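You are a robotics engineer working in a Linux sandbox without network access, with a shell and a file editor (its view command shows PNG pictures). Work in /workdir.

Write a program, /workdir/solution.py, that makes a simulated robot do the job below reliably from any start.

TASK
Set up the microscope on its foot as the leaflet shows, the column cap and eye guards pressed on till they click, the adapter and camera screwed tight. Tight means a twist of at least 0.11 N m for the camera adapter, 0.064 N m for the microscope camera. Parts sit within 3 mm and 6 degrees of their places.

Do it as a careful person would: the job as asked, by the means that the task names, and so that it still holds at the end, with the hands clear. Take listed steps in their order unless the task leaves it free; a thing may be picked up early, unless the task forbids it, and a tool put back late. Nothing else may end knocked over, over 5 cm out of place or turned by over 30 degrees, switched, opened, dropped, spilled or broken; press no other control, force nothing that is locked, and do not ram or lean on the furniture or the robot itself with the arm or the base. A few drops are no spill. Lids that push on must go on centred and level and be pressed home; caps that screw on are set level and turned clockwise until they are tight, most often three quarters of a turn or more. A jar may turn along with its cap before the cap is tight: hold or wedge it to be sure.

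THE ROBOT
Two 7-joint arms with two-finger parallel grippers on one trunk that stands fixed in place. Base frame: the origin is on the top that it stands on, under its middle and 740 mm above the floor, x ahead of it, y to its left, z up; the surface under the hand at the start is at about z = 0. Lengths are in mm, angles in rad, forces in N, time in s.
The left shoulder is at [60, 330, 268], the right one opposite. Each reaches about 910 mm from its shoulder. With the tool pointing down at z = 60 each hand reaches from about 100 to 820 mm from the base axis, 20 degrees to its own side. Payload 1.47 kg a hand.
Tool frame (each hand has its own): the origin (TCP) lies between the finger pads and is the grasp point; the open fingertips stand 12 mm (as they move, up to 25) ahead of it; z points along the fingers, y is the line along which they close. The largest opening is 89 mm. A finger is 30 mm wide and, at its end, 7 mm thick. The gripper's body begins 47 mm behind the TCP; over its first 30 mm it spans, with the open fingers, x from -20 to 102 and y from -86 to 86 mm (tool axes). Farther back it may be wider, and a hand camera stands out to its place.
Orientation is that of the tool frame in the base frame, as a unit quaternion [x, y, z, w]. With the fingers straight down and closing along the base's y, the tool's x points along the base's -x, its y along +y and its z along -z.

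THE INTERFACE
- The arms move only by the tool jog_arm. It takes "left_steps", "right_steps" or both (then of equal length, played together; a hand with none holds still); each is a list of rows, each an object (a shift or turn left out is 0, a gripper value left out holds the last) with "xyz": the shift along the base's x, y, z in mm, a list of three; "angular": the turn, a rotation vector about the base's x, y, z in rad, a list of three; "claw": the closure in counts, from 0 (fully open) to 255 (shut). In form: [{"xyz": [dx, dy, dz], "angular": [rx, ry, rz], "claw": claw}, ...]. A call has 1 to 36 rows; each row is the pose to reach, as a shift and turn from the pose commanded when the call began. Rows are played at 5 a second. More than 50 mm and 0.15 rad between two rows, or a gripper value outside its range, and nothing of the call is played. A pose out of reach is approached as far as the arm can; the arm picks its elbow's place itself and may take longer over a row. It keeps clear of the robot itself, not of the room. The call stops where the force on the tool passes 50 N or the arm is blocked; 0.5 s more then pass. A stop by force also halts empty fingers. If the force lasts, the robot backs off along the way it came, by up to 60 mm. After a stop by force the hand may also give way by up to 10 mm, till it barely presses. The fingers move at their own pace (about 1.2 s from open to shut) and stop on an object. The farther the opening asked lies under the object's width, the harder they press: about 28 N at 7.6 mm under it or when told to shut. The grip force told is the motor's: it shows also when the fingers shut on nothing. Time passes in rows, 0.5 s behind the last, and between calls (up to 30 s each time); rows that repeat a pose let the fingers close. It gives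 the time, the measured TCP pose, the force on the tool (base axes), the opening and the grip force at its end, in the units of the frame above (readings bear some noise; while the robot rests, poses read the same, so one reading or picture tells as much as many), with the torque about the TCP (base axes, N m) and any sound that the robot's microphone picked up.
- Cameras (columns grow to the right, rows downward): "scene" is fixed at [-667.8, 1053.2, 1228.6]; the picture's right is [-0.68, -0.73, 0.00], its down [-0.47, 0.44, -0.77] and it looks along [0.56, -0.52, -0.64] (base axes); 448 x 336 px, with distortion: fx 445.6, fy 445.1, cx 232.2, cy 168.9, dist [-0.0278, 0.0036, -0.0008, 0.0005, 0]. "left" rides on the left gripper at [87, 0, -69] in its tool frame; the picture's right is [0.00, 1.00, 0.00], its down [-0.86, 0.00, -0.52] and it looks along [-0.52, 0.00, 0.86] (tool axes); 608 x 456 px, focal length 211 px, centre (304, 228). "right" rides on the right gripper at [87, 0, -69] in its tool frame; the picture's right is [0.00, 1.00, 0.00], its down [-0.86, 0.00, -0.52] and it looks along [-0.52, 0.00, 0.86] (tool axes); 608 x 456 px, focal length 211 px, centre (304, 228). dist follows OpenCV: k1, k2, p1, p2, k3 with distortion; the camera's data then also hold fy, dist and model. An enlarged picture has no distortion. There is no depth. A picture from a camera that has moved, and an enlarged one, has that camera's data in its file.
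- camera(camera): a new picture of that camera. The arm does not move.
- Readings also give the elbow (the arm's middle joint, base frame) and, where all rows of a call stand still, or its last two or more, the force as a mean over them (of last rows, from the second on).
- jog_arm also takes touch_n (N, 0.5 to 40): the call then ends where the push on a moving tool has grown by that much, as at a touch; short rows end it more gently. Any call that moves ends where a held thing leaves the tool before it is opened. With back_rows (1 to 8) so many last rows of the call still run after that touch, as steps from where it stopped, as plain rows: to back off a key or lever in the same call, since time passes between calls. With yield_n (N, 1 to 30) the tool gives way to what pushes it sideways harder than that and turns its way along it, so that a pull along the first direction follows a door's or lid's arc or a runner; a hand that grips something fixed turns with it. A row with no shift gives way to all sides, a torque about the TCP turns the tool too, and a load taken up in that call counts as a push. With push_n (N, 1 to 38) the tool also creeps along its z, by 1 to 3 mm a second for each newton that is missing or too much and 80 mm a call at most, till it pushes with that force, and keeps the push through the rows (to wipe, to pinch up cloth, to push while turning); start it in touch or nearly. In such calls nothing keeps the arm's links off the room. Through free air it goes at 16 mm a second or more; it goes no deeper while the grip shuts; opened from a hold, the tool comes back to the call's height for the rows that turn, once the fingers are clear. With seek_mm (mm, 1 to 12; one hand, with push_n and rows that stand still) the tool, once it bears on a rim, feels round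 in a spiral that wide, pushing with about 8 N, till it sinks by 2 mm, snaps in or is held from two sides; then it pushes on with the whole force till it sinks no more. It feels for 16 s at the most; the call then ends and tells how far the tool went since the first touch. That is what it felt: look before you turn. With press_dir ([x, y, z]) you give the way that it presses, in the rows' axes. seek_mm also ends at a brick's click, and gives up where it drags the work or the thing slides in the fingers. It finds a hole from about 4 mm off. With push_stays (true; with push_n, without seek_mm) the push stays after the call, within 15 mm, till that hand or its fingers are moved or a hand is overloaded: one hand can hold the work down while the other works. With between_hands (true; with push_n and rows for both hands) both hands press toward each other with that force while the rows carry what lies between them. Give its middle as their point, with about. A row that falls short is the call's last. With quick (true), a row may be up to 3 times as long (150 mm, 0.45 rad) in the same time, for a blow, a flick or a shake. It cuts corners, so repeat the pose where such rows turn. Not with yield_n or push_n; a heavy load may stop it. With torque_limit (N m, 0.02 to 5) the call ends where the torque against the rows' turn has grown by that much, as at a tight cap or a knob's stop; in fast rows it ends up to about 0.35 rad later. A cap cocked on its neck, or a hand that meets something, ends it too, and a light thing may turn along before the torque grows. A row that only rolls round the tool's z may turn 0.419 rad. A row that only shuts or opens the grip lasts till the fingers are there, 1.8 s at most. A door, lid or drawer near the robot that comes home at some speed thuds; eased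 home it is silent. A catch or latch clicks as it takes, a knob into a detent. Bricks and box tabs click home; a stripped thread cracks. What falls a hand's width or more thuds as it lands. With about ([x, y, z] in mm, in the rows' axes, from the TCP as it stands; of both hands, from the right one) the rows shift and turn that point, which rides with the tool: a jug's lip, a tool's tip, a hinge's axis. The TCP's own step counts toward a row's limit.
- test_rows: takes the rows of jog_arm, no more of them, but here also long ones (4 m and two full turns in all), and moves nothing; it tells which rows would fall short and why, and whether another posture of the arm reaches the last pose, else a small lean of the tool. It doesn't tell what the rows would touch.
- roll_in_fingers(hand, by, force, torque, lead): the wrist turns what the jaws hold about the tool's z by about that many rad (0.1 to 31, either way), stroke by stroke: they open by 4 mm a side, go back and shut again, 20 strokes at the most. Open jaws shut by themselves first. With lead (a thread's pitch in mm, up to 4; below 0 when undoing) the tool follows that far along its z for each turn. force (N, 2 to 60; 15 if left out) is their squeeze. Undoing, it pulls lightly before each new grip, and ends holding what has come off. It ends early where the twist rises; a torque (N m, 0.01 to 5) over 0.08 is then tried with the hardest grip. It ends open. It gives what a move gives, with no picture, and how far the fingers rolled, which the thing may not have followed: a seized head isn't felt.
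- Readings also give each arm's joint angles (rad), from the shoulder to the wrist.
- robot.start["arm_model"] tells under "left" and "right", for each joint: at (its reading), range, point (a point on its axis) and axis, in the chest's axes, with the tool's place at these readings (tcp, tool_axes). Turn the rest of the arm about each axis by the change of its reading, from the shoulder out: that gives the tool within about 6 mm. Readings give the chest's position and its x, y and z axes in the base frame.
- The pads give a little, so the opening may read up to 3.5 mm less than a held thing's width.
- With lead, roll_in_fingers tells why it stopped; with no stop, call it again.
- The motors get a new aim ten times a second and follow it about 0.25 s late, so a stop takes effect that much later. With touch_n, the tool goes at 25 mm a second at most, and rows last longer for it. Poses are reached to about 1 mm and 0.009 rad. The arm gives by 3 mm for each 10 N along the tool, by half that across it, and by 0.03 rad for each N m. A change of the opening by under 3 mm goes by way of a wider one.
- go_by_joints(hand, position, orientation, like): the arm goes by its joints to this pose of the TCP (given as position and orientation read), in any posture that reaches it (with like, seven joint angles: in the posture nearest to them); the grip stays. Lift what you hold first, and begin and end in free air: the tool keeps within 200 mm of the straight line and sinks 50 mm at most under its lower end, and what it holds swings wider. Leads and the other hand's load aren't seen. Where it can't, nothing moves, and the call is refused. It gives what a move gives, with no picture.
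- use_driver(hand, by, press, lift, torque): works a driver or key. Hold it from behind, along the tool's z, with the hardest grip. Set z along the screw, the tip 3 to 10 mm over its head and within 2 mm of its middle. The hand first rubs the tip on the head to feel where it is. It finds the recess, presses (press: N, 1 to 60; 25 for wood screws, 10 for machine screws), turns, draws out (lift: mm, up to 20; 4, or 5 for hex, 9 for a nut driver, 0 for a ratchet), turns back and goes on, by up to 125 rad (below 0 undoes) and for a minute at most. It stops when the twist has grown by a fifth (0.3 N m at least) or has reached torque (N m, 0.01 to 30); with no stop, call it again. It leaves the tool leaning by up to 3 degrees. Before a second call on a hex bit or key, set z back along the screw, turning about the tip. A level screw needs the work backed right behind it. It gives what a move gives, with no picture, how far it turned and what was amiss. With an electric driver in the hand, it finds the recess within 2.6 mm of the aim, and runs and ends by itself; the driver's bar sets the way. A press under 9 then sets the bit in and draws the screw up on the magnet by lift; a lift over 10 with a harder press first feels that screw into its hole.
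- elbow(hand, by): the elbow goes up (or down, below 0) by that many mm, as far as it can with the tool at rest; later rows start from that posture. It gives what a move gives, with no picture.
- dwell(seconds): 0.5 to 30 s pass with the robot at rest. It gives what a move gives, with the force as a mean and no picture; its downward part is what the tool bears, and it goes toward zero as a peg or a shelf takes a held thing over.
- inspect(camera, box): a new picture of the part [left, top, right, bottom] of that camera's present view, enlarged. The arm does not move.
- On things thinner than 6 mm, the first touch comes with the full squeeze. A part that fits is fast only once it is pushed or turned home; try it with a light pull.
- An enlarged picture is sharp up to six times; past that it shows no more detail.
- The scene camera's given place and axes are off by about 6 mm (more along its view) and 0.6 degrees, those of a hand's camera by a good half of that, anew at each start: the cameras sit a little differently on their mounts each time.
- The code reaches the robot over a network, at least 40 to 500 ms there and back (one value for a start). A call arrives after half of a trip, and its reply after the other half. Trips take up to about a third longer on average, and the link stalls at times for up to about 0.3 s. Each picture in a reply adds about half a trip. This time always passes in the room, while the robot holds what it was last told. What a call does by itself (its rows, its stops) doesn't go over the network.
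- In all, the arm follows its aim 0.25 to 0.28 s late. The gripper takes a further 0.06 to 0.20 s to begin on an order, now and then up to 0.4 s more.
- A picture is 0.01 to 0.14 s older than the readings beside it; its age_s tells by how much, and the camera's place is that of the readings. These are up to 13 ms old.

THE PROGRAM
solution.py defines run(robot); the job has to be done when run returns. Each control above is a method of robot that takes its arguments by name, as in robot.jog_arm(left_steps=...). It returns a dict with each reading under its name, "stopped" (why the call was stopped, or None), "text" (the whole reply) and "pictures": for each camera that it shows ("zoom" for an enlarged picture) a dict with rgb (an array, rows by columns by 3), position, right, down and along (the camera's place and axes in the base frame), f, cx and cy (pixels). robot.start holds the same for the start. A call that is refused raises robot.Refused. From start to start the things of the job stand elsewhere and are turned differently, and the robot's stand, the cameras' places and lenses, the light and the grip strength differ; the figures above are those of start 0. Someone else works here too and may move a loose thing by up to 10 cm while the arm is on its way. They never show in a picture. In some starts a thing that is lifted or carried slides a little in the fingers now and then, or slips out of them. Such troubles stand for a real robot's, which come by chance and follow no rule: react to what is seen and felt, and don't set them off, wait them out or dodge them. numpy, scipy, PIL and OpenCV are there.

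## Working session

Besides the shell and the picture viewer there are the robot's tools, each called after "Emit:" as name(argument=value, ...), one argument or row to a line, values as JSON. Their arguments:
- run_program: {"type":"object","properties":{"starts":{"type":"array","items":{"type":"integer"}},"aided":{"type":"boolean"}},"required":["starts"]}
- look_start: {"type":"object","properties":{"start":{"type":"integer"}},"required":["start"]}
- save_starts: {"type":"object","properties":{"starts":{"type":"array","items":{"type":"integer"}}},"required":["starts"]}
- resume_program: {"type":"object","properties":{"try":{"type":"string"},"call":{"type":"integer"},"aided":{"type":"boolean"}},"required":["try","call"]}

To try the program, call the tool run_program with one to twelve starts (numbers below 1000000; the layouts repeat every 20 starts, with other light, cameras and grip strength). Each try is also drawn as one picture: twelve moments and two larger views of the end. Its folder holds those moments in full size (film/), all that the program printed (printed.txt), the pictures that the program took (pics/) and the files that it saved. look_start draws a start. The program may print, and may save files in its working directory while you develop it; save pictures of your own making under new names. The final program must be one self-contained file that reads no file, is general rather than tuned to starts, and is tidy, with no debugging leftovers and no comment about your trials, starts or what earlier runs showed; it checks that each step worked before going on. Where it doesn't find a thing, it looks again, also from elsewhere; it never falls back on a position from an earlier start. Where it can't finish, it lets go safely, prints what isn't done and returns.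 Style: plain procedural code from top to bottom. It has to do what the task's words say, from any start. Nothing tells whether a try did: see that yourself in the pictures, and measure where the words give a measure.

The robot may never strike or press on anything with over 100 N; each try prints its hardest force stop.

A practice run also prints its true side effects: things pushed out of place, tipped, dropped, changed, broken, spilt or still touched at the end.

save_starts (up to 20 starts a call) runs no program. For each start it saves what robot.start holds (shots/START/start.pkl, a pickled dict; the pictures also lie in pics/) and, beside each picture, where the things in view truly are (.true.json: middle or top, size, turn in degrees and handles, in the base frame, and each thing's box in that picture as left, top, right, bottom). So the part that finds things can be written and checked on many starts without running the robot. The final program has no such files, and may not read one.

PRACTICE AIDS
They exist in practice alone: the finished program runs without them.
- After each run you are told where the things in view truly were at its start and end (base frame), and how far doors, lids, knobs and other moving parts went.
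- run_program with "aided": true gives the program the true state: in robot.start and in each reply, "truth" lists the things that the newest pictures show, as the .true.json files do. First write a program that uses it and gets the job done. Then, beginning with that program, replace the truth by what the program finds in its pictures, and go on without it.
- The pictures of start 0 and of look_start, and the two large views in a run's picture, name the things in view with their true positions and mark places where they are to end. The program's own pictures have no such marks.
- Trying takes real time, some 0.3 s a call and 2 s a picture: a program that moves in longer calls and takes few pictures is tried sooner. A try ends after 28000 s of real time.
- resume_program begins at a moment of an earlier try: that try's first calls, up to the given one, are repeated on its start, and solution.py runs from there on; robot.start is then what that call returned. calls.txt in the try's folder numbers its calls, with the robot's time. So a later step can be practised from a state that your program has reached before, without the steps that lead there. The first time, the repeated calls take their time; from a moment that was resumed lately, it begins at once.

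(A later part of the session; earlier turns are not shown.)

```bash
cd /workdir && cat src/10_geometry.py src/20_parts.py src/30_vision.py
```

```text
import functools
import itertools

import cv2
import numpy as np
from scipy.spatial.transform import Rotation


# ------------------------------------------------------------------ frames

def frame(x=0., y=0., z=0., yaw=0., pitch=0., roll=0.):
    """A pose as a 4 x 4 matrix, from mm and degrees."""
    T = np.eye(4)
    T[:3, :3] = Rotation.from_euler('ZYX', [yaw, pitch, roll], degrees=True).as_matrix()
    T[:3, 3] = x, y, z
    return T


def nudge(step):
    """A pose from a shift and a rotation vector."""
    T = np.eye(4)
    T[:3, :3] = cv2.Rodrigues(np.array(step[3:6], float))[0]
    T[:3, 3] = step[:3]
    return T


def turn_of(T):
    return Rotation.from_matrix(T[:3, :3]).as_rotvec()


def inv(T):
    return np.linalg.inv(T)


def carry(T, points):
    return np.asarray(points, float) @ T[:3, :3].T + T[:3, 3]


def shifted(T, by):
    U = T.copy()
    U[:3, 3] += by
    return U


def norm(v):
    return np.linalg.norm(v, axis=-1)


def unit(v):
    return v / (norm(v)[..., None] + 1e-12)


def apart(A, B):
    """Distance in mm and angle in degrees between two poses."""
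    return norm(A[:3, 3] - B[:3, 3]), np.degrees(norm(turn_of(inv(A) @ B)))


# ------------------------------------------------------------------ shapes

def outline(w, d, r, z):
    """36 points round a rectangle with rounded corners."""
    angle = (np.arange(4)[:, None] + np.linspace(0, 1, 9)) * np.pi / 2
    r = np.clip(r, 0.05, min(w, d) / 2 - 1e-3)
    x = np.array([[1], [-1], [-1], [1]]) * (w / 2 - r) + r * np.cos(angle)
    y = np.array([[1], [1], [-1], [-1]]) * (d / 2 - r) + r * np.sin(angle)
    return np.stack([x.ravel(), y.ravel(), np.full(36, float(z))], 1)


def block(shade, w, d, r, z0, z1, top=0., bottom=0., hole=None, at=np.eye(4)):
    """A rounded prism with bevels at its top and bottom, and points along its facets' edges.

    hole is (width, depth, corner radius, lead-in), open at the top.
    """
    rings = [(w - 2 * bottom, d - 2 * bottom, r - bottom, z0)] if bottom else []
    rings += [(w, d, r, z0 + bottom), (w, d, r, z1 - top)]
    if top:
        rings.append((w - 2 * top, d - 2 * top, r - top, z1))
    hull = np.concatenate([outline(*ring)[::2] for ring in rings])
    if hole:
        hw, hd, hr, lead = hole
        rings += [(hw + 2 * lead, hd + 2 * lead, hr + lead, z1), (hw, hd, hr, z1 - lead), (hw, hd, hr, z0)]
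    corners = np.array([outline(*ring) for ring in rings])
    along, up = np.roll(corners, -1, 1) - corners, corners[1:] - corners[:-1]
    sides = unit(np.cross(along[:-1] + along[1:], up))
    flat = np.broadcast_to([0., 0., 1.], (1, 36, 3))
    facets = np.concatenate([-flat, sides, flat])
    start, step, one, other = (np.concatenate(pair).reshape(-1, 3) for pair in (
        (corners, corners[:-1]), (along, up), (facets[:-1], sides), (facets[1:], np.roll(sides, 1, 1))))
    counts = (norm(step) / 2 + np.arange(len(step)) * 0.618 % 1).astype(int) * (norm(step) > 0.1)
    k = np.repeat(np.arange(len(step)), counts)
    share = (np.concatenate([np.arange(count) for count in counts]) + 0.5) / counts[k]
    points, turn = start[k] + share[:, None] * step[k], at[:3, :3].T
    ring = np.concatenate([np.arange(len(rings)), np.arange(1, len(rings))]).repeat(36)[k]
    return {'shade': shade, 'into': inv(at), 'size': (w, d, r, z0, z1), 'hole': hole, 'hull': carry(at, hull),
            'points': carry(at, points), 'tangents': unit(step[k]) @ turn, 'facets': (one[k] @ turn, other[k] @ turn),
            'in hole': (ring == len(rings) - 1) & bool(hole)}


def disc(shade, d, z0, z1, top=0., bottom=0., bore=None, at=np.eye(4)):
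    """A round block; bore is (diameter, lead-in)."""
    return block(shade, d, d, d / 2, z0, z1, top, bottom, bore and (bore[0], bore[0], bore[0] / 2, bore[1]), at)


def rod(shade, d, start, end, top=0.):
    at = frame(*start)
    at[:3, :3] = Rotation.align_vectors([np.subtract(end, start)], [[0, 0, 1]])[0].as_matrix()
    return disc(shade, d, 0, norm(np.subtract(end, start)), top, at=at)


def distance_to(shape, points):
    """Signed distance from points to a shape's blocks, their holes filled."""
    nearest = np.inf
    for solid in shape:
        w, d, r, z0, z1 = solid['size']
        local = carry(solid['into'], points)
        flat = np.abs(local[..., :2]) - [w / 2 - r, d / 2 - r]
        side = norm(np.maximum(flat, 0)) + np.minimum(flat.max(-1), 0) - r
        end = np.maximum(z0 - local[..., 2], local[..., 2] - z1)
        outside = np.hypot(np.maximum(side, 0), np.maximum(end, 0))
        nearest = np.minimum(nearest, outside + np.minimum(np.maximum(side, end), 0))
    return nearest


# The parts, each upright with its origin under the feature that it is fitted by.
BOTH = (1, -1)
TUBES = [frame(side * 31, -41, 60.4, roll=35) for side in BOTH]
SHAPES = {
    'foot': [block('white', 164, 220, 20, 0, 18, 2),
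             block('white', 53, 43, 6, 18, 78, hole=(36.6, 26.6, 0.3, 2), at=frame(y=80)),
             block('black', 90, 64, 3, 18, 20, hole=(81, 55, 0.3, 0.5), at=frame(y=-15))]
    + [block('metal', 8, 14, 1, 18, 31.3, 1, at=frame(side * 64, -15)) for side in BOTH],
    'clamp': [block('yellow', 80, 54, 3, 0, 12.5, 1, 1)]
    + [block('black', 10, 42.5, 1, 12.5, 15, at=frame(side * 31.4)) for side in BOTH]
    + [block('black', 10, 6, 1, 12.5, 15, at=frame(i * 23.2, j * 18.4)) for i in BOTH for j in BOTH],
    'board': [block('green', 52, 30, 1.5, 0, 1.6), block('metal', 19, 24, 0.3, 1.6, 3, at=frame(-13.5)),
              block('black', 12, 12, 0.2, 1.6, 2.6, at=frame(9))],
    'lamp': [block('black', 25.4, 31.4, 5, 0, 23, 1.5), rod('metal', 6.2, (0, 0, 23), (-3.9, 0, 43)),
             rod('metal', 6.2, (-3.9, 0, 43), (-0.9, 0, 57.2)), rod('metal', 6.2, (-0.9, 0, 57.2), (8.3, 0, 62.7)),
             rod('black', 15, (8.3, 0, 62.7), (22.5, 0, 51.6))],
    'column': [block('steel', 36, 26, 2, 0, 184, 1.5, 1.5), disc('metal', 14, 184, 194, 1.5),
               block('black', 5, 26.4, 0.2, 20, 170)],
    'sleeve': [block('blue', 46.8, 36.8, 4.3, 0, 36, hole=(36.8, 26.8, 0.3, 1.6))],
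    'bracket': [block('white', 50.8, 40.4, 5, 0, 64, hole=(36.8, 26.6, 0.3, 0.1)),
                block('white', 44.3, 44.6, 3, 0, 44, 2, at=frame(y=-44)),
                disc('white', 65.8, 0, 14.2, bore=(48, 2), at=frame(y=-95))]
    + [rod('black', 34.5, (side * 22, -42, 24), (side * 37.7, -42, 24), 2) for side in BOTH],
    'cap': [disc('black', 30, 0, 14, 2.7)],
    'zoom': [block('white', 54, 56, 7, 26.7, 83, 1.5, 1), disc('black', 46.6, 0, 26.7),
             block('metal', 32, 24, 2, 83, 96, 1.8)]
    + [rod('black', 24, (side * 27, 0, 42.4), (side * 37, 0, 42.4), 1.5) for side in BOTH],
    'head': [block('black', 53.8, 55.6, 3, 0, 15.3), block('white', 54, 72, 7, 15.3, 47.8, 3.9, 2, at=frame(y=8.3)),
             disc('metal', 22, 47.8, 55, 1.5, at=frame(y=22.4)), disc('black', 15.7, 55, 55.2, at=frame(y=22.4))]
    + [disc('black', 31.9, -22.9, 0, bore=(23.6, 1.5), at=tube) for tube in TUBES]
    + [disc('white', 38, -44, -22.9, 2.8, 3, at=tube) for tube in TUBES],
    'eyepiece': [disc('metal', 22.5, 0, 18.3), disc('black', 30, 18.3, 43.9, 1.5, 1),
                 disc('black', 25.7, 43.9, 49.3, 1.5), disc('lens', 17.8, 49.3, 49.5)],
    'guard': [disc('black', 35, 0, 14, bore=(26.6, 2.2))],
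    'adapter': [disc('metal', 32, 0, 30, 1.5), disc('black', 23.8, 30, 34.5, 1)],
    'camera': [disc('black', 34, 0, 8), block('blue', 46, 46, 5, 8, 40, 1.5, 1.5)],
}

# How many turns about its axis leave a part looking the same.
SYMMETRY = {'foot': 1, 'clamp': 2, 'board': 1, 'lamp': 1, 'column': 2, 'sleeve': 2, 'bracket': 1, 'cap': 24,
            'zoom': 2, 'head': 1, 'eyepiece': 24, 'guard': 24, 'adapter': 24, 'camera': 4}


# ------------------------------------------------------------------ pictures

HANDS = ('left', 'right')
MOUNT = frame(87, 0, -69, yaw=90, roll=-31.16)
mounts = {}         # each hand camera's pose in its tool frame
table_tints = {}    # the table's tint in each hand camera
templates = {}      # colour samples of the parts, by kind, rest and direction of view

# Brightness, blueness and greenness, as logarithms relative to the table.
COLOURS = {'table': ((-0.25, 0.35), (-0.06, 0.05), (-0.04, 0.04)),
           'light': ((-0.2, 2), (0.09, 0.35), (-0.12, 0.02)),
           'grey': ((-0.75, 2), (-0.07, 0.35), (-0.12, 0.04)),
           'dull': ((-0.85, -0.15), (-0.07, 0.14), (-0.07, 0.04)),
           'black': ((-9, -0.52), (-0.4, 0.4), (-0.15, 0.15)),
           'blue': ((-9, 2), (0.38, 9), (-9, 0.04)),
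           'green': ((-9, 0.2), (0.12, 9), (0.04, 9)),
           'yellow': ((-0.9, 2), (-9, -0.25), (0.06, 9))}
# The colour that each shade shows on top and on the side.
LOOKS = {'white': ('light', 'grey'), 'metal': ('light', 'grey'), 'steel': ('light', 'dull'), 'lens': ('blue', 'black')}
SLABS = np.array([[np.cos(k * np.pi / 8), np.sin(k * np.pi / 8), 0] for k in range(8)] + [[0, 0, 1]])


def finger_tip(gap):
    """How far the fingertips stand ahead of the TCP."""
    return np.sqrt(54.7 ** 2 - (gap / 2 - 9.4) ** 2) - 30


@functools.cache
def arm_bases():
    return [disc('white', d, 0, z, at=frame(*shoulder(hand)[:2])) for hand in HANDS for d, z in ((126, 10), (95, 330))]


@functools.cache
def gripper_shape(gap):
    tip = finger_tip(gap)
    shape = [block('black', 48, 106, 8, -80, -42), block('black', 70, 106, 20, -260, -80),
             block('black', 26, 34, 1, -125, -80, at=frame(-47)), block('black', 38, 34, 1, -125, -62, at=frame(91))]
    for side in BOTH:
        shape += [block('black', 32, 11, 1, tip - 42, tip, at=frame(y=side * (gap / 2 + 5.5))),
                  block('black', 22, 15, 1, tip - 50, tip - 10, at=frame(y=side * (gap / 2 + 9))),
                  block('black', 24, 40, 1, -75, tip - 44, at=frame(y=side * (gap / 4 + 44)))]
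    return shape


def view_of(hand, picture, position, gap):
    """A hand camera's picture with the tool's pose at that moment."""
    axes = np.column_stack([picture['right'], picture['down'], picture['along']])
    tool = frame(*position)
    tool[:3, :3] = Rotation.from_matrix(axes).as_matrix() @ MOUNT[:3, :3].T
    return {'hand': hand, 'tool': tool, 'gripper': gripper_shape(round(gap)), 'f': picture['f'],
            'centre': np.array([picture['cx'], picture['cy']]) - 0.5,
            'image': cv2.GaussianBlur(picture['rgb'].astype(np.float32), (0, 0), 0.7)}


def camera_pose(view):
    return view['tool'] @ mounts[view['hand']]


def project(view, points):
    """Pixels and depths of points in the base frame."""
    local = carry(inv(camera_pose(view)), points)
    depth = np.maximum(local[..., 2], 1)
    return local[..., :2] / depth[..., None] * view['f'] + view['centre'], depth


def rays(view, stride=1):
    """For each pixel, the point 1 mm ahead of the camera that it shows."""
    rows, columns = view['image'].shape[:2]
    pixels = np.stack(np.meshgrid(np.arange(0, columns, stride), np.arange(0, rows, stride)), -1)
    return carry(camera_pose(view), np.insert((pixels - view['centre']) / view['f'], 2, 1, -1))


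def span(eye, points, w, d, r, z0, z1):
    """Where rays from the eye to points enter and leave a prism, as shares of their length."""
    half = np.append(np.abs(SLABS[:8, :2]) @ [w / 2 - r, d / 2 - r] + r, (z1 - z0) / 2)
    start = SLABS @ (eye - [0, 0, (z0 + z1) / 2])
    along = (points - eye) @ SLABS.T + 1e-9
    one, other = (-half - start) / along, (half - start) / along
    return np.minimum(one, other).max(-1), np.maximum(one, other).min(-1)


def strikes(shape, eye, points, grow=0.):
    """For each block and each ray from the eye to a point, at what share of the ray they meet."""
    shares = []
    for solid in shape:
        start, ends = carry(solid['into'], eye), carry(solid['into'], points)
        w, d, r, z0, z1 = solid['size']
        near, far = span(start, ends, w + 2 * grow, d + 2 * grow, r, z0 - grow, z1 + grow)
        if solid['hole']:
            hw, hd, hr, _ = solid['hole']
            enters, leaves = span(start, ends, hw - 2 * grow, hd - 2 * grow, hr - max(grow, 0), z0 - 9, z1 + 9)
            near = np.where(enters <= near, np.maximum(near, leaves), near)
        shares.append(np.where((near < far) & (near > 0), near, np.inf))
    return np.array(shares)


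def tints(view):
    red, green, blue = np.moveaxis(np.log(view['image'] + 4), 2, 0)
    return np.stack([red, blue - red, green - (red + blue) / 2], -1)


def learn_table_tint(hand, views):
    """Takes the commonest tint on the plane just before the robot as the table's."""
    samples = []
    for view in views:
        eye, ahead = camera_pose(view)[:3, 3], rays(view, 4)[:65]
        x = eye[0] + (ahead[..., 0] - eye[0]) * eye[2] / (eye[2] - ahead[..., 2])
        samples.append(tints(view)[::4, ::4][:65][(x > 50) & (x < 450)])
    samples = np.concatenate(samples)
    counts, edges = np.histogram(samples[:, 1], np.arange(-1, 1, 0.04))
    table_tints[hand] = np.median(samples[np.abs(samples[:, 1] - edges[counts.argmax()] - 0.02) < 0.05], 0)


def colours(view):
    """How well each pixel fits each colour, from 0 to 1; 'open' is where the robot hides nothing."""
    if 'colours' not in view:
        tint = tints(view) - table_tints[view['hand']].astype(np.float32)
        plain = tint[::4, ::4][(np.abs(tint[::4, ::4]) < [0.5, 0.04, 0.03]).all(-1)]
        if len(plain) > 500:
            tint -= np.percentile(plain, [60, 50, 50], 0).diagonal()
        fits = {}
        for name, ranges in COLOURS.items():
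            low, high = np.float32(ranges).T
            fits[name] = np.clip(np.minimum(tint - low, high - tint) / np.float32([0.2, 0.04, 0.03]) + 0.5, 0, 1).prod(-1)
        fits['grey'] *= 1 - 0.8 * fits['table']
        fits['dull'] *= 1 - 0.8 * fits['table']
        ahead, camera = rays(view, 4), camera_pose(view)
        shares = np.vstack([strikes(view['gripper'], mounts[view['hand']][:3, 3], carry(inv(view['tool']), ahead), 2),
                            strikes(arm_bases(), camera[:3, 3], ahead)])
        fits['open'] = cv2.resize(np.float32(np.isinf(shares).all(0)), tint.shape[1::-1])
        view['colours'] = fits
    return view['colours']


def sample(plane, pixels, outside=0.):
    """A picture's values at pixels, which are given as rows by columns by 2."""
    pixels = pixels.astype(np.float32)
    return np.concatenate([cv2.remap(plane, pixels[k:k + 30000], None, cv2.INTER_LINEAR, borderValue=outside)
                           for k in range(0, len(pixels), 30000)])


# ------------------------------------------------------------------ finding parts by their colours

@functools.cache
def corners(kind):
    return np.concatenate([solid['hull'] for solid in SHAPES[kind]])


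@functools.cache
def middle(kind):
    return (corners(kind).min(0) + corners(kind).max(0)) / 2


@functools.cache
def radius(kind):
    return norm(corners(kind) - middle(kind)).max()


def own_colours(kind):
    return {name for solid in SHAPES[kind] for name in LOOKS.get(solid['shade'], [solid['shade']])}


def template(kind, rest, bearing, slope):
    """Points on and just round a resting part as seen from one direction, with the colour due at each."""
    key = kind, rest.round(2).tobytes(), bearing, slope
    if key not in templates:
        shape, size = SHAPES[kind], radius(kind) + 6
        towards = inv(rest) @ frame(*carry(rest, middle(kind)), yaw=bearing, pitch=slope)
        eye = carry(towards, [0, 0, 350])
        chance = np.random.default_rng(0)
        ends = carry(towards, chance.uniform(-size, size, (1500, 3)) * [1, 1, 0])
        shares = strikes(shape, eye, ends)
        grown = strikes(shape, eye, ends, 2.5 + size / 12).min(0)
        around_it = np.isfinite(grown) & np.isinf(strikes(shape, eye, ends, 1.5).min(0))
        hit = np.isfinite(shares.min(0))
        points = eye + (ends - eye) * np.where(hit, shares.min(0), np.minimum(grown, 2))[:, None]
        on_top = distance_to(shape, points + rest[2, :3]) - distance_to(shape, points) > 0.6
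        looks = np.array([LOOKS.get(solid['shade'], (solid['shade'],) * 2) for solid in shape])
        due = np.array([[list(COLOURS).index(name) for name in look] for look in looks])[shares.argmin(0), 1 - on_top]
        weights = hit / np.sqrt(np.bincount(due[hit], minlength=len(COLOURS))[due] + 5)
        weights = 0.65 * weights / weights.sum() + 0.35 * around_it / around_it.sum()
        order = np.argsort(due * hit, kind='stable')
        picks = order[np.searchsorted(np.cumsum(weights[order]), (np.arange(128) * 0.618 + 0.004) % 1)]
        templates[key] = carry(rest, points[picks]), (due * hit)[picks]
    return templates[key]


def likeness_in(view, kind, rest, places, samples):
    """The summed colour fit and the number of visible samples, for a resting part at each place (x, y, yaw)."""
    fits = colours(view)
    if kind not in view:
        own = np.max([fits[name] for name in own_colours(kind)], 0)
        planes = [np.maximum(fits['table'], 0.75 * (1 - own))] + [fits[name] for name in COLOURS][1:]
        view[kind] = np.pad(np.uint8(255 * fits['open'] * (planes + [own * 0 + 1])), ((0, 0), (1, 1), (1, 1)))
    planes = view[kind]
    sight = camera_pose(view)[:3, 3] - np.insert(places[:, :2], 2, carry(rest, middle(kind))[2], 1)
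    bearings = np.round((np.degrees(np.arctan2(sight[:, 1], sight[:, 0])) - places[:, 2]) / 20).astype(int) % 18
    slopes = np.round(np.degrees(np.arccos(unit(sight)[:, 2])) / 15).astype(int)
    bins, which = np.unique(slopes * 18 + bearings * (slopes > 0), return_inverse=True)
    found = [template(kind, rest, 20 * (k % 18), 15 * (k // 18)) for k in bins]
    points, due = (np.array([entry[k][:samples] for entry in found])[which] for k in (0, 1))
    flat = (points[..., 0] + 1j * points[..., 1]) * np.exp(1j * np.radians(places[:, 2:]))
    pixels, _ = project(view, np.stack([flat.real + places[:, :1], flat.imag + places[:, 1:2], points[..., 2]], -1))
    u, v = np.moveaxis(np.clip(pixels + 1.5, 0, np.array(planes.shape[:0:-1]) - 1).astype(int), -1, 0)
    return planes[due, v, u].mean(1) / 255, planes[-1, v, u].mean(1) / 255


def sharpness(view, points):
    """The weight of a view for points: high when they are near, 0 when they are out of the picture."""
    pixels, depth = project(view, points)
    inside = (np.abs(pixels - [304, 228]) < [340, 260]).all(-1)
    return inside * (depth < 700) * np.minimum(view['f'] / depth, 1) ** 2


def likeness(views, kind, rest, places, samples=128):
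    """How well the colours fit a part that rests at each of these places (x, y, yaw), from 0 to 1."""
    total, weight = np.full(len(places), 0.005), np.full(len(places), 0.02)
    for view in views:
        share = sharpness(view, np.insert(places[:, :2], 2, carry(rest, middle(kind))[2], 1))
        seen = share > 0
        if seen.any():
            fit, visible = likeness_in(view, kind, rest, places[seen], samples)
            total[seen] += share[seen] * fit * visible
            weight[seen] += share[seen] * visible ** 2
    return total / weight


def coverage(views, names, points):
    """How far points show one of these colours, as a mean over the views that see them."""
    total, weight = 0, 0.02
    for view in views:
        fits, pixels, share = colours(view), project(view, points)[0], sharpness(view, points)
        total = total + share * sample(np.max([fits[name] for name in names], 0) * fits['open'], pixels)
        weight = weight + share * sample(fits['open'], pixels)
    return total / weight


def spot(views, kind, rest, region):
    """The likeliest poses of a resting part within a region (x0, x1, y0, y1), as (likeness, pose)."""
    size = radius(kind)
    pace = 1.5 + size / 14
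    rest = shifted(rest, -carry(rest, middle(kind)) * [1, 1, 0])
    cells = np.stack(np.meshgrid(np.arange(*region[:2], pace), np.arange(*region[2:], pace)), -1)
    centres = np.insert(cells, 2, carry(rest, middle(kind))[2], -1)
    own = coverage(views, own_colours(kind), centres)
    bare = cv2.blur(coverage(views, ['table'], centres * [1, 1, 0]), (int(2.6 * size / pace) | 1,) * 2)
    cells = cells[(cv2.blur(own, (9, 9)) > 0.4) & (bare > 0.08)]
    yaws = np.arange(0, 360 / SYMMETRY[kind] if rest[2, 2] > 0.99 else 360, 15)
    places = np.column_stack([np.repeat(cells, len(yaws), 0), np.tile(yaws, len(cells))])
    for samples, keep in ((10, 5000), (40, 600), (128, 600)):
        scores = [likeness(views, kind, rest, part, samples) for part in np.array_split(places, len(places) // 20000 + 1)]
        places = places[np.argsort(-np.concatenate(scores))[:keep]]
    steps = np.array(list(itertools.product((0, -1, 1), repeat=3))) * [pace, pace, 12 * (len(yaws) > 1)]
    spots = []
    while len(places) and len(spots) < 8:
        best = places[0]
        places = places[norm(places[:, :2] - best[:2]) > 0.6 * size]
        for share in (0.6, 0.4, 0.2):
            scores = likeness(views, kind, rest, best + share * steps)
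            best = best + share * steps[scores.argmax()]
        spots.append((scores.max(), frame(best[0], best[1], 0, best[2]) @ rest))
    return sorted(spots, key=lambda entry: -entry[0])


# ------------------------------------------------------------------ measuring parts by their edges

def visible_edges(view, kind, pose, others):
    """Points and tangents, in the part's frame, of the outlines and creases that a view should show."""
    shape = SHAPES[kind]
    eye = carry(inv(pose), camera_pose(view)[:3, 3])
    points, tangents, owners, rims = [], [], [], []
    for k, solid in enumerate(shape):
        one, other = solid['facets']
        front = [((eye - solid['points']) * facet).sum(1) > 0 for facet in (one, other)]
        keep = (front[0] != front[1]) | front[0] & ((one * other).sum(1) < 0.85)
        points.append(solid['points'][keep])
        tangents.append(solid['tangents'][keep])
        owners.append(np.where(solid['in hole'][keep], -1, k))
        rims.append((front[0] != front[1])[keep])
    points, tangents, owners, rims = map(np.concatenate, (points, tangents, owners, rims))
    hidden = ((strikes(shape, eye, points, -0.2) < 0.999) & (np.arange(len(shape))[:, None] != owners)).any(0)
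    blockers = [(SHAPES[name], place, -0.3) for name, place in others] + [(view['gripper'], view['tool'], 0.5)]
    for blocker, place, grow in blockers:
        into = inv(place) @ pose
        hidden |= (strikes(blocker, carry(into, eye), carry(into, points), grow) < 0.999).any(0)
    hidden |= (np.abs(project(view, carry(pose, points))[0] - [304, 228]) > [298, 222]).any(1)
    return points[~hidden], tangents[~hidden], rims[~hidden]


def nearest_edges(view, pixels, normals, reach):
    """How far along its normal the picture's edge lies from each pixel, and how distinct it is."""
    steps = np.arange(-int(reach) - 3, int(reach) + 4)
    tangents = normals[:, ::-1] * [-1, 1]
    profile = sum(sample(view['image'], (pixels + side * tangents)[:, None] + normals[:, None] * steps[:, None])
                  for side in (-1.5, 0, 1.5)) / 3
    slope = norm(profile[:, 2:] - profile[:, :-2])
    contrast = (slope / (profile[:, 1:-1].mean(2) + 40))[:, 1:-1]
    peaks = (slope[:, 1:-1] >= slope[:, :-2]) & (slope[:, 1:-1] > slope[:, 2:]) & (contrast > 0.035)
    merit = peaks * np.sqrt(contrast) * np.exp(-1.2 * (steps[2:-2] / reach) ** 2)
    row, k = np.arange(len(pixels)), merit.argmax(1)
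    before, at, after = slope[row, k], slope[row, k + 1], slope[row, k + 2]
    offsets = steps[2:-2][k] + np.clip((before - after) / np.minimum(2 * (before - 2 * at + after), -1e-6), -1, 1)
    return offsets, (merit[row, k] > 0) * np.minimum(contrast[row, k] / 0.25, 1)


def fit_edges(views, kind, pose, axes, spread, reach, others=(), calibrate=False):
    """Moves a part's pose till its edges lie on those in the views; gives it and the share of outline found.

    spread is how far the part may be off along and about the given axes, in mm and degrees.
    With calibrate, the places of the cameras on their mounts are fitted too.
    """
    mount_spread = np.array([3, 3, 3, 0.5, 0.5, 0.5]) * (1 if calibrate else 1e-6)
    spread = np.concatenate([spread, mount_spread, mount_spread]) * np.tile(np.repeat([1, np.pi / 180], 3), 3)
    state, start, mounted, found = np.zeros(18), pose, dict(mounts), []
    for step_reach in np.append(np.geomspace(reach, 0.8, 7), [0.7, 0.6]):
        normal, pull, found = np.diag(spread ** -2.), -state / spread ** 2, []
        for view in views:
            points, tangents, rims = visible_edges(view, kind, pose, others)
            if len(points) < 8:
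                continue
            points, camera = carry(pose, points), camera_pose(view)
            pixels, depth = project(view, points)
            normals = unit(project(view, points + 0.1 * tangents @ pose[:3, :3].T)[0] - pixels)[:, ::-1] * [-1, 1]
            scale = view['f'] / np.median(depth)
            offsets, weights = nearest_edges(view, pixels, normals, max(step_reach * scale, 1.5))
            found.append(((np.abs(offsets) < 0.5 + 0.5 * scale) & (weights > 0.2))[rims])
            weights = 0.3 * weights / (1 + (offsets / max(0.4 * step_reach * scale, 0.6)) ** 2) / (0.3 + 0.15 * scale) ** 2
            local = carry(inv(camera), points)
            rate = np.column_stack([normals, -(normals * local[:, :2]).sum(1) / depth]) * view['f'] / depth[:, None]
            along_axes = rate @ camera[:3, :3].T @ axes[:3, :3]
            jacobian = np.zeros((len(points), 18))
            jacobian[:, :6] = np.hstack([along_axes, np.cross(carry(inv(axes), points) - state[:3], along_axes)])
            first = 6 + 6 * HANDS.index(view['hand'])
            jacobian[:, first:first + 6] = -np.hstack([rate, np.cross(local, rate)])
            normal += jacobian.T @ (jacobian * weights[:, None])
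            pull += jacobian.T @ (weights * offsets)
        state += spread * np.linalg.solve(normal * np.outer(spread, spread), pull * spread)
        pose = axes @ nudge(state[:6]) @ inv(axes) @ start
        if calibrate:
            mounts.update({hand: mounted[hand] @ nudge(state[6 + 6 * k:]) for k, hand in enumerate(HANDS)})
    found = np.concatenate(found + [np.zeros(3, bool)])
    return pose, found.mean()


def fit_resting(views, kind, pose, reach, others=(), calibrate=False):
    """Fits a part that can only have slid or turned on the table."""
    axes = frame(*carry(pose, middle(kind)))
    return fit_edges(views, kind, pose, axes, [10, 10, 0.02, 0.01, 0.01, 10], reach, others, calibrate)
```

```bash
cd /workdir && cat src/40_arms.py src/50_room.py src/60_plan.py
```

```text
# ------------------------------------------------------------------ arms

SIDE = {'left': 1, 'right': -1}
readings = {}       # the newest value of each reading
aims = {}           # the pose commanded to each hand


def measured(hand):
    T = np.eye(4)
    T[:3, :3] = Rotation.from_quat(readings[hand + '_orientation']).as_matrix()
    T[:3, 3] = readings[hand + '_position']
    return T


def shoulder(hand):
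    return np.add(readings['arm_model'][hand]['point'][0], readings['chest position'])


def hanging(x, y, z, yaw):
    """The tool pointing down, with its camera looking toward yaw."""
    return frame(x, y, z, yaw, 180)


def around(hand, bearing, radius, z):
    """The tool pointing down at a bearing from its shoulder, with the wrist in mid range."""
    x, y, _ = carry(frame(*shoulder(hand), yaw=bearing), [radius, 0, 0])
    return hanging(x, y, z, bearing + 180)


def kinematics(hand, joints):
    """The tool's pose at these joint angles, and its Jacobian."""
    arm = readings['arm_model'][hand]
    T = shifted(np.eye(4), readings['chest position'])
    axes, points = [], []
    for angle, point, axis in zip(joints - arm['at'], arm['point'], arm['axis']):
        axes.append(T[:3, :3] @ axis)
        points.append(carry(T, point))
        joint = nudge(np.append(point, np.multiply(axis, angle)))
        joint[:3, 3] -= joint[:3, :3] @ point
        T = T @ joint
    tool = shifted(np.eye(4), arm['tcp'])
    tool[:3, :3] = np.transpose(arm['tool_axes'])
    T = T @ tool
    return T, np.hstack([np.cross(axes, T[:3, 3] - points) / 300, axes]).T


def posture(hand, T):
    """Joint angles that reach a pose with the elbow up, or None."""
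    offset = T[:3, 3] - 247 * T[:3, 2] - shoulder(hand)
    joints = np.array([-SIDE[hand] * np.arctan2(offset[1], offset[0]), 0, 0, 1.3, 0, 1.3, 0])
    spin = kinematics(hand, joints)[0][:3, :2].T @ T[:3, :2]
    joints[6] = -SIDE[hand] * np.arctan2(spin[1, 0] - spin[0, 1], spin[0, 0] + spin[1, 1])
    for _ in range(25):
        U, J = kinematics(hand, joints)
        error = np.append((T[:3, 3] - U[:3, 3]) / 300, cv2.Rodrigues(T[:3, :3] @ U[:3, :3].T)[0])
        if norm(error) < 0.003:
            joints[6] = (joints[6] + np.pi) % (2 * np.pi) - np.pi
            return joints
        J[:, 2] = 0
        step = J.T @ np.linalg.solve(J @ J.T + 1e-3 * np.eye(6), error)
        joints = joints + step / max(1, 2 * np.abs(step).max())
    return None


def strain(hand, T):
    """How awkward a pose is for an arm: near 0 when easy, infinite when out of reach."""
    joints = posture(hand, T)
    if joints is None:
        return np.inf
    low, high = np.transpose(readings['arm_model'][hand]['range'])
    room = np.minimum(joints - low, high - joints) - [1., .1, 0, .25, .3, .1, .25]
    room = np.append(room, joints[5] - 0.1)
    return np.inf if room.min() < 0 else float(np.sum(np.maximum(0, 1 - room / 0.6) ** 2))


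def line(A, B, pace=45.):
    """Poses from A (left out) to B, one a row."""
    distance, angle = apart(A, B)
    count = int(max(distance / pace, angle / 7.5)) + 1
    step = np.append(inv(A)[:3] @ B[:, 3], turn_of(inv(A) @ B))
    return [A @ nudge(step * (k + 1) / count) for k in range(count)]


def arc(hand, A, B):
    """Poses from A to B round the shoulder, turning the way that the last joint allows."""
    centre = shoulder(hand)
    (ax, ay, az), (bx, by, bz) = A[:3, 3] - centre, B[:3, 3] - centre
    start, swing = np.arctan2(ay, ax), np.arctan2(by, bx) - np.arctan2(ay, ax)
    goal = posture(hand, B)
    roll = 0 if goal is None else goal[6] - readings[hand + '_joint angles'][6]
    yaw = np.degrees(swing + SIDE[hand] * roll)
    rest = turn_of(inv(A) @ frame(yaw=-yaw) @ B)
    ra, rb = np.hypot(ax, ay), np.hypot(bx, by)
    length = norm([swing * max(ra, rb), rb - ra, bz - az])
    count = int(max(length / 45, (abs(yaw) + np.degrees(norm(rest))) / 7.5)) + 1
    poses = []
    for s in np.linspace(0, 1, count + 1)[1:]:
        T = frame(yaw=yaw * s) @ A @ nudge(np.append([0, 0, 0], rest * s))
        radius, bearing = ra + (rb - ra) * s, start + swing * s
        T[:3, 3] = centre + [radius * np.cos(bearing), radius * np.sin(bearing), az + (bz - az) * s]
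        poses.append(T)
    return poses


def rows_for(hand, poses, gap=None):
    start = aims[hand]
    rows = [{'xyz': (T[:3, 3] - start[:3, 3]).tolist(), 'angular': turn_of(T @ inv(start)).tolist()}
            for T in poses]
    if gap is not None:
        for row in rows:
            row['claw'] = int(np.clip(round(255 * (1 - gap / 89)), 0, 255))
    return rows


def play(robot, hand, poses, gap=None, **options):
    """Plays poses as rows. True if the hand got to the last one without a stop."""
    for first in range(0, len(poses), 20):
        chunk = poses[first:first + 20]
        readings.update(robot.jog_arm(**{hand + '_steps': rows_for(hand, chunk, gap)}, **options))
        distance, angle = apart(chunk[-1], measured(hand))
        if readings['stopped'] or distance > 8 or angle > 3:
            aims[hand] = measured(hand)
            return False
        aims[hand] = chunk[-1]
    return True


# ------------------------------------------------------------------ what is where

COUNTS = {'lamp': 2, 'eyepiece': 2, 'guard': 2}
GRID = np.stack(np.meshgrid(np.arange(-250, 900, 10.), np.arange(-1000, 1000, 10.), indexing='ij'), -1)
things = []         # each part found: its kind, its pose and whether it is fitted
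room = {}           # the table's extent, and the heights of whatever else stands on it


def find_table(views):
    """Measures how far the bare table reaches; the wall rises at its far edge."""
    xs, ys = np.arange(-200, 900, 5), np.arange(-1000, 1000, 5)
    bare = coverage(views, ['table'], np.stack(np.meshgrid(xs, ys, [0]), -1)[:, :, 0]) > 0.6
    bare = cv2.morphologyEx(np.uint8(bare), cv2.MORPH_OPEN, np.ones((5, 5)))
    xs, ys = xs[bare.sum(0) > 25], ys[bare.sum(1) > 15]
    room['table'] = np.array([xs.min(), xs.max(), ys.min(), ys.max()])


def centre_of(thing):
    return carry(thing['pose'], middle(thing['kind']))


def skin(shape):
    """Sparse points along the edges of a shape."""
    return np.concatenate([solid['points'][::7] for solid in shape])


def overlaps(thing, other):
    points = carry(thing['pose'], np.vstack([skin(SHAPES[thing['kind']]), middle(thing['kind'])]))
    return distance_to(SHAPES[other['kind']], carry(inv(other['pose']), points)).min() < -4


def wanted(kind):
    return COUNTS.get(kind, 1) - sum(thing['kind'] == kind for thing in things)


def take_stock(views, kinds, region):
    """Adds the parts of these kinds that the views show; where two claim one spot, the better fit wins."""
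    claims = []
    for kind in kinds:
        rest = frame(z=12 if kind == 'board' else 0)
        for score, pose in spot(views, kind, rest, region):
            if score > 0.58:
                pose, support = fit_resting(views, kind, pose, 4)
                claims.append((score + support / 2, support, {'kind': kind, 'pose': pose, 'fitted': False}))
    for merit, support, thing in sorted(claims, key=lambda claim: -claim[0]):
        if support > 0.36 and wanted(thing['kind']) and not any(overlaps(thing, other) for other in things):
            things.append(thing)
            thing['merit'] = merit, support


def map_clutter(views):
    """Heights of all that is not a known part: space where no view sees the table behind it."""
    levels = np.arange(10, 300, 14.)
    space = np.stack(np.broadcast_arrays(GRID[..., :1], GRID[..., 1:], levels), -1).reshape(-1, len(levels), 3)
    free, foreign = 0, 0
    for view in views:
        fits, eye, ahead = colours(view), camera_pose(view)[:3, 3], rays(view)
        x, y, _ = np.moveaxis(eye + (ahead - eye) * eye[2] / np.maximum(eye[2] - ahead[..., 2:], 1e-3), 2, 0)
        strange = fits['open'] * (1 - fits['table']) * (x > room['table'][0]) * (y > room['table'][2])
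        for thing in things:
            for solid in SHAPES[thing['kind']]:
                pixels, depth = project(view, carry(thing['pose'], solid['hull']))
                if depth.min() > 20:
                    cv2.fillConvexPoly(strange, cv2.convexHull(np.int32(pixels)), 0)
        pixels, _ = project(view, space)
        free = free + (sample(cv2.erode(fits['table'] * fits['open'], np.ones((3, 3))), pixels) > 0.5)
        foreign = foreign + (sample(cv2.erode(strange, np.ones((5, 5))), pixels) > 0.7)
    solid = np.logical_and.accumulate(free == 0, 1) & (foreign >= 2)
    room['clutter'] = (solid * (levels + 7)).max(1).reshape(GRID.shape[:2])


def cell_of(points):
    cells = np.clip(np.round((points[..., :2] - GRID[0, 0]) / 10), 0, np.array(GRID.shape[:2]) - 1).astype(int)
    return cells[..., 0], cells[..., 1]


def skyline(ignore):
    """Heights of the known parts and the arms' bases, widened by a margin."""
    heights = np.zeros(GRID.shape[:2], np.float32)
    hulls = [carry(thing['pose'], solid['hull']) for thing in things if thing is not ignore for solid in SHAPES[thing['kind']]]
    for hull in sorted(hulls + [solid['hull'] for solid in arm_bases()], key=lambda hull: hull[:, 2].max()):
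        cv2.fillConvexPoly(heights, cv2.convexHull(np.int32(np.column_stack(cell_of(hull)[::-1]))), hull[:, 2].max())
    return cv2.dilate(heights, np.ones((3, 3)))


def clearance(shape, pose, obstacles):
    """The least distance from a shape to the given things, the arms' bases and the wall."""
    points = carry(pose, skin(shape))
    least = min(room['table'][1] - points[:, 0].max(), distance_to(arm_bases(), points).min())
    for thing in obstacles:
        if norm(points - centre_of(thing)).min() < radius(thing['kind']) + 40:
            other = SHAPES[thing['kind']]
            least = min(least, distance_to(other, carry(inv(thing['pose']), points)).min(),
                        distance_to(shape, carry(inv(pose) @ thing['pose'], skin(other))).min())
    return least


def clutter_cost(points):
    """Grows with how deep points lie in the clutter."""
    depth = room['clutter'][cell_of(points)] - points[..., 2]
    return float(np.sqrt(np.clip(depth, 0, 60).mean(-1)).max())


# ------------------------------------------------------------------ choosing grips and ways

# Where a part can be gripped: the yaw of the line of closing, the width there, the point between
# the pads, and the lowest level on the part that the fingers may reach down to.
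GRIPS = {'clamp': [(90, 54, (0, 0, 8), 4.5)],
         'board': [(90, 30, (0, 0, 1.5), 0.3)],
         'lamp': [(90, 31.4, (2, 0, 17), 9)],
         'column': [(90, 26, (0, 0, 166), 145), (0, 36, (0, 0, 166), 145)],
         'sleeve': [(0, 46.8, (0, 0, 30), 25), (90, 36.8, (0, 0, 30), 25)],
         'bracket': [(0, 75.4, (0, -47, 26), 10)],
         'cap': [(0, 30, (0, 0, 8), 3)],
         'zoom': [(0, 54, (0, 0, 72), 58), (90, 56, (0, 0, 74), 62)],
         'head': [(0, 54, (0, 19, 34), 20)],
         'eyepiece': [(0, 30, (0, 0, 33), 23)],
         'guard': [(0, 35, (0, 0, 8), 3)],
         'adapter': [(0, 32, (0, 0, 21), 12)],
         'camera': [(0, 46, (0, 0, 27), 16)]}
SPARE = 14          # how much wider than a part the fingers open


def grips_of(kind):
    """The ways to hold a part, the plainest first; each has the tool's pose in the part's frame."""
    grips = []
    for rank, (yaw, width, point, lowest) in enumerate(GRIPS[kind]):
        for flip, tilt in itertools.product((90, 270)[:1 + SYMMETRY[kind] % 2], (0, 15, -15, 30, -30, 45, -45)):
            lean = np.radians(abs(tilt))
            bite = (point[2] - lowest - 16 * np.sin(lean)) / np.cos(lean)
            if bite > -2:
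                tool = frame(*point, yaw + flip, 180 + tilt) @ frame(z=min(bite, 20) - finger_tip(width))
                grips.append({'tool': tool, 'width': width, 'cost': rank * 0.2 + abs(tilt) / 10})
    return sorted(grips, key=lambda grip: grip['cost'])


def alike(kind, pose):
    """All poses in which a part looks as it does in this one."""
    return [pose @ frame(yaw=yaw) for yaw in np.arange(0, 360, 360 / SYMMETRY[kind])]


def stance_cost(hand, tool, gap, back, obstacles, limit=np.inf):
    """What speaks against a hand coming in to this pose from back (a shift), with its fingers this far apart."""
    shape = gripper_shape(round(gap))
    points = carry(tool, skin(shape))
    cost = clutter_cost(np.array([points, points + back / 2]))
    if points[:, 2].min() < 1 or cost > limit:
        return np.inf
    cost += max(strain(hand, tool), strain(hand, shifted(tool, back)))
    if cost > limit:
        return np.inf
    least = min(clearance(shape, shifted(tool, share * back), obstacles) for share in (0, 0.3, 0.6, 1))
    return cost + 3 * max(0, 1 - least / 8) ** 2 if least > 0.2 else np.inf


def best_stance(hand, kind, pose, grip, back, obstacles, limit):
    """The cost and the part's pose, among its like poses, for the easiest use of a grip."""
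    best = np.inf, None
    for twin in alike(kind, pose):
        cost = stance_cost(hand, twin @ grip['tool'], min(89, grip['width'] + SPARE), back, obstacles, min(limit, best[0]))
        if cost < best[0]:
            best = cost, twin
    return best


def rise_for(thing):
    """The shift from a grip to where the fingers stand clear over the part."""
    return np.array([0, 0, 45 if thing['kind'] == 'column' else 75.])


def plan_carry(thing, goal, depth, hands=HANDS):
    """The easiest hand and grip to take a part and bring it in along the goal's axis from depth away."""
    kind, others = thing['kind'], [other for other in things if other is not thing]
    best = {'cost': np.inf}
    for grip, hand in itertools.product(grips_of(kind), hands):
        base = grip['cost'] + norm(centre_of(thing) - shoulder(hand)) / 5000
        if base >= best['cost']:
            continue
        taking, start = best_stance(hand, kind, thing['pose'], grip, rise_for(thing), others, best['cost'] - base)
        if base + taking < best['cost']:
            giving, end = best_stance(hand, kind, goal, grip, goal[:3, 2] * depth, others, best['cost'] - base - taking)
            if base + taking + giving < best['cost']:
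                best = dict(grip, cost=base + taking + giving, hand=hand, start=start, end=end)
    return best


def raised(hand, T, height):
    """A pose lifted to a height, and drawn toward the shoulder as far as the arm needs."""
    T = shifted(T, [0, 0, max(0, height - T[2, 3])])
    inward = unit((shoulder(hand) - T[:3, 3]) * [1, 1, 0])
    for _ in range(8):
        if posture(hand, T) is not None and posture(hand, T)[3] > 0.75:
            break
        T = shifted(T, 20 * inward)
    return T


def route(hand, goal, load=None):
    """Poses that take a hand up, over all in the way and down to the goal; load is the part that it holds."""
    start = aims[hand]
    points = skin(gripper_shape(round(readings[hand + '_finger_gap'])))
    if load:
        points = np.vstack([points, carry(load['held'], skin(SHAPES[load['kind']]))])
    heights = skyline(load)
    lowest = max(start[2, 3], goal[2, 3])
    best = np.inf, None
    for height, (pull_a, pull_b) in itertools.product(np.arange(lowest, max(lowest + 1, 480), 35), ((0, 0), (1, 0), (0, 1))):
        cost = (height - lowest) / 300 + 0.3 * (pull_a + pull_b)
        if cost >= best[0]:
            continue
        up, over = raised(hand, start, height), raised(hand, goal, height)
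        a, b = (shifted(T, [-pull * max(0, T[0, 3] - 350) / 2, 0, 0]) for T, pull in ((up, pull_a), (over, pull_b)))
        across = line(up, a) + arc(hand, a, b) + line(b, over)
        swept = np.array([carry(T, points) for T in across])
        overlap = heights[cell_of(swept)] + 20 - swept[..., 2]
        cost += max(0, overlap.max()) / 4 + max(0, swept[..., 0].max() - room['table'][1]) / 4
        cost += 2 * clutter_cost(swept - [0, 0, 20]) + 0.5 * np.mean([clutter_cost(one - [0, 0, 20]) for one in swept])
        if cost < best[0]:
            best = cost, line(start, up) + across + line(over, goal)
    return best[1]
```

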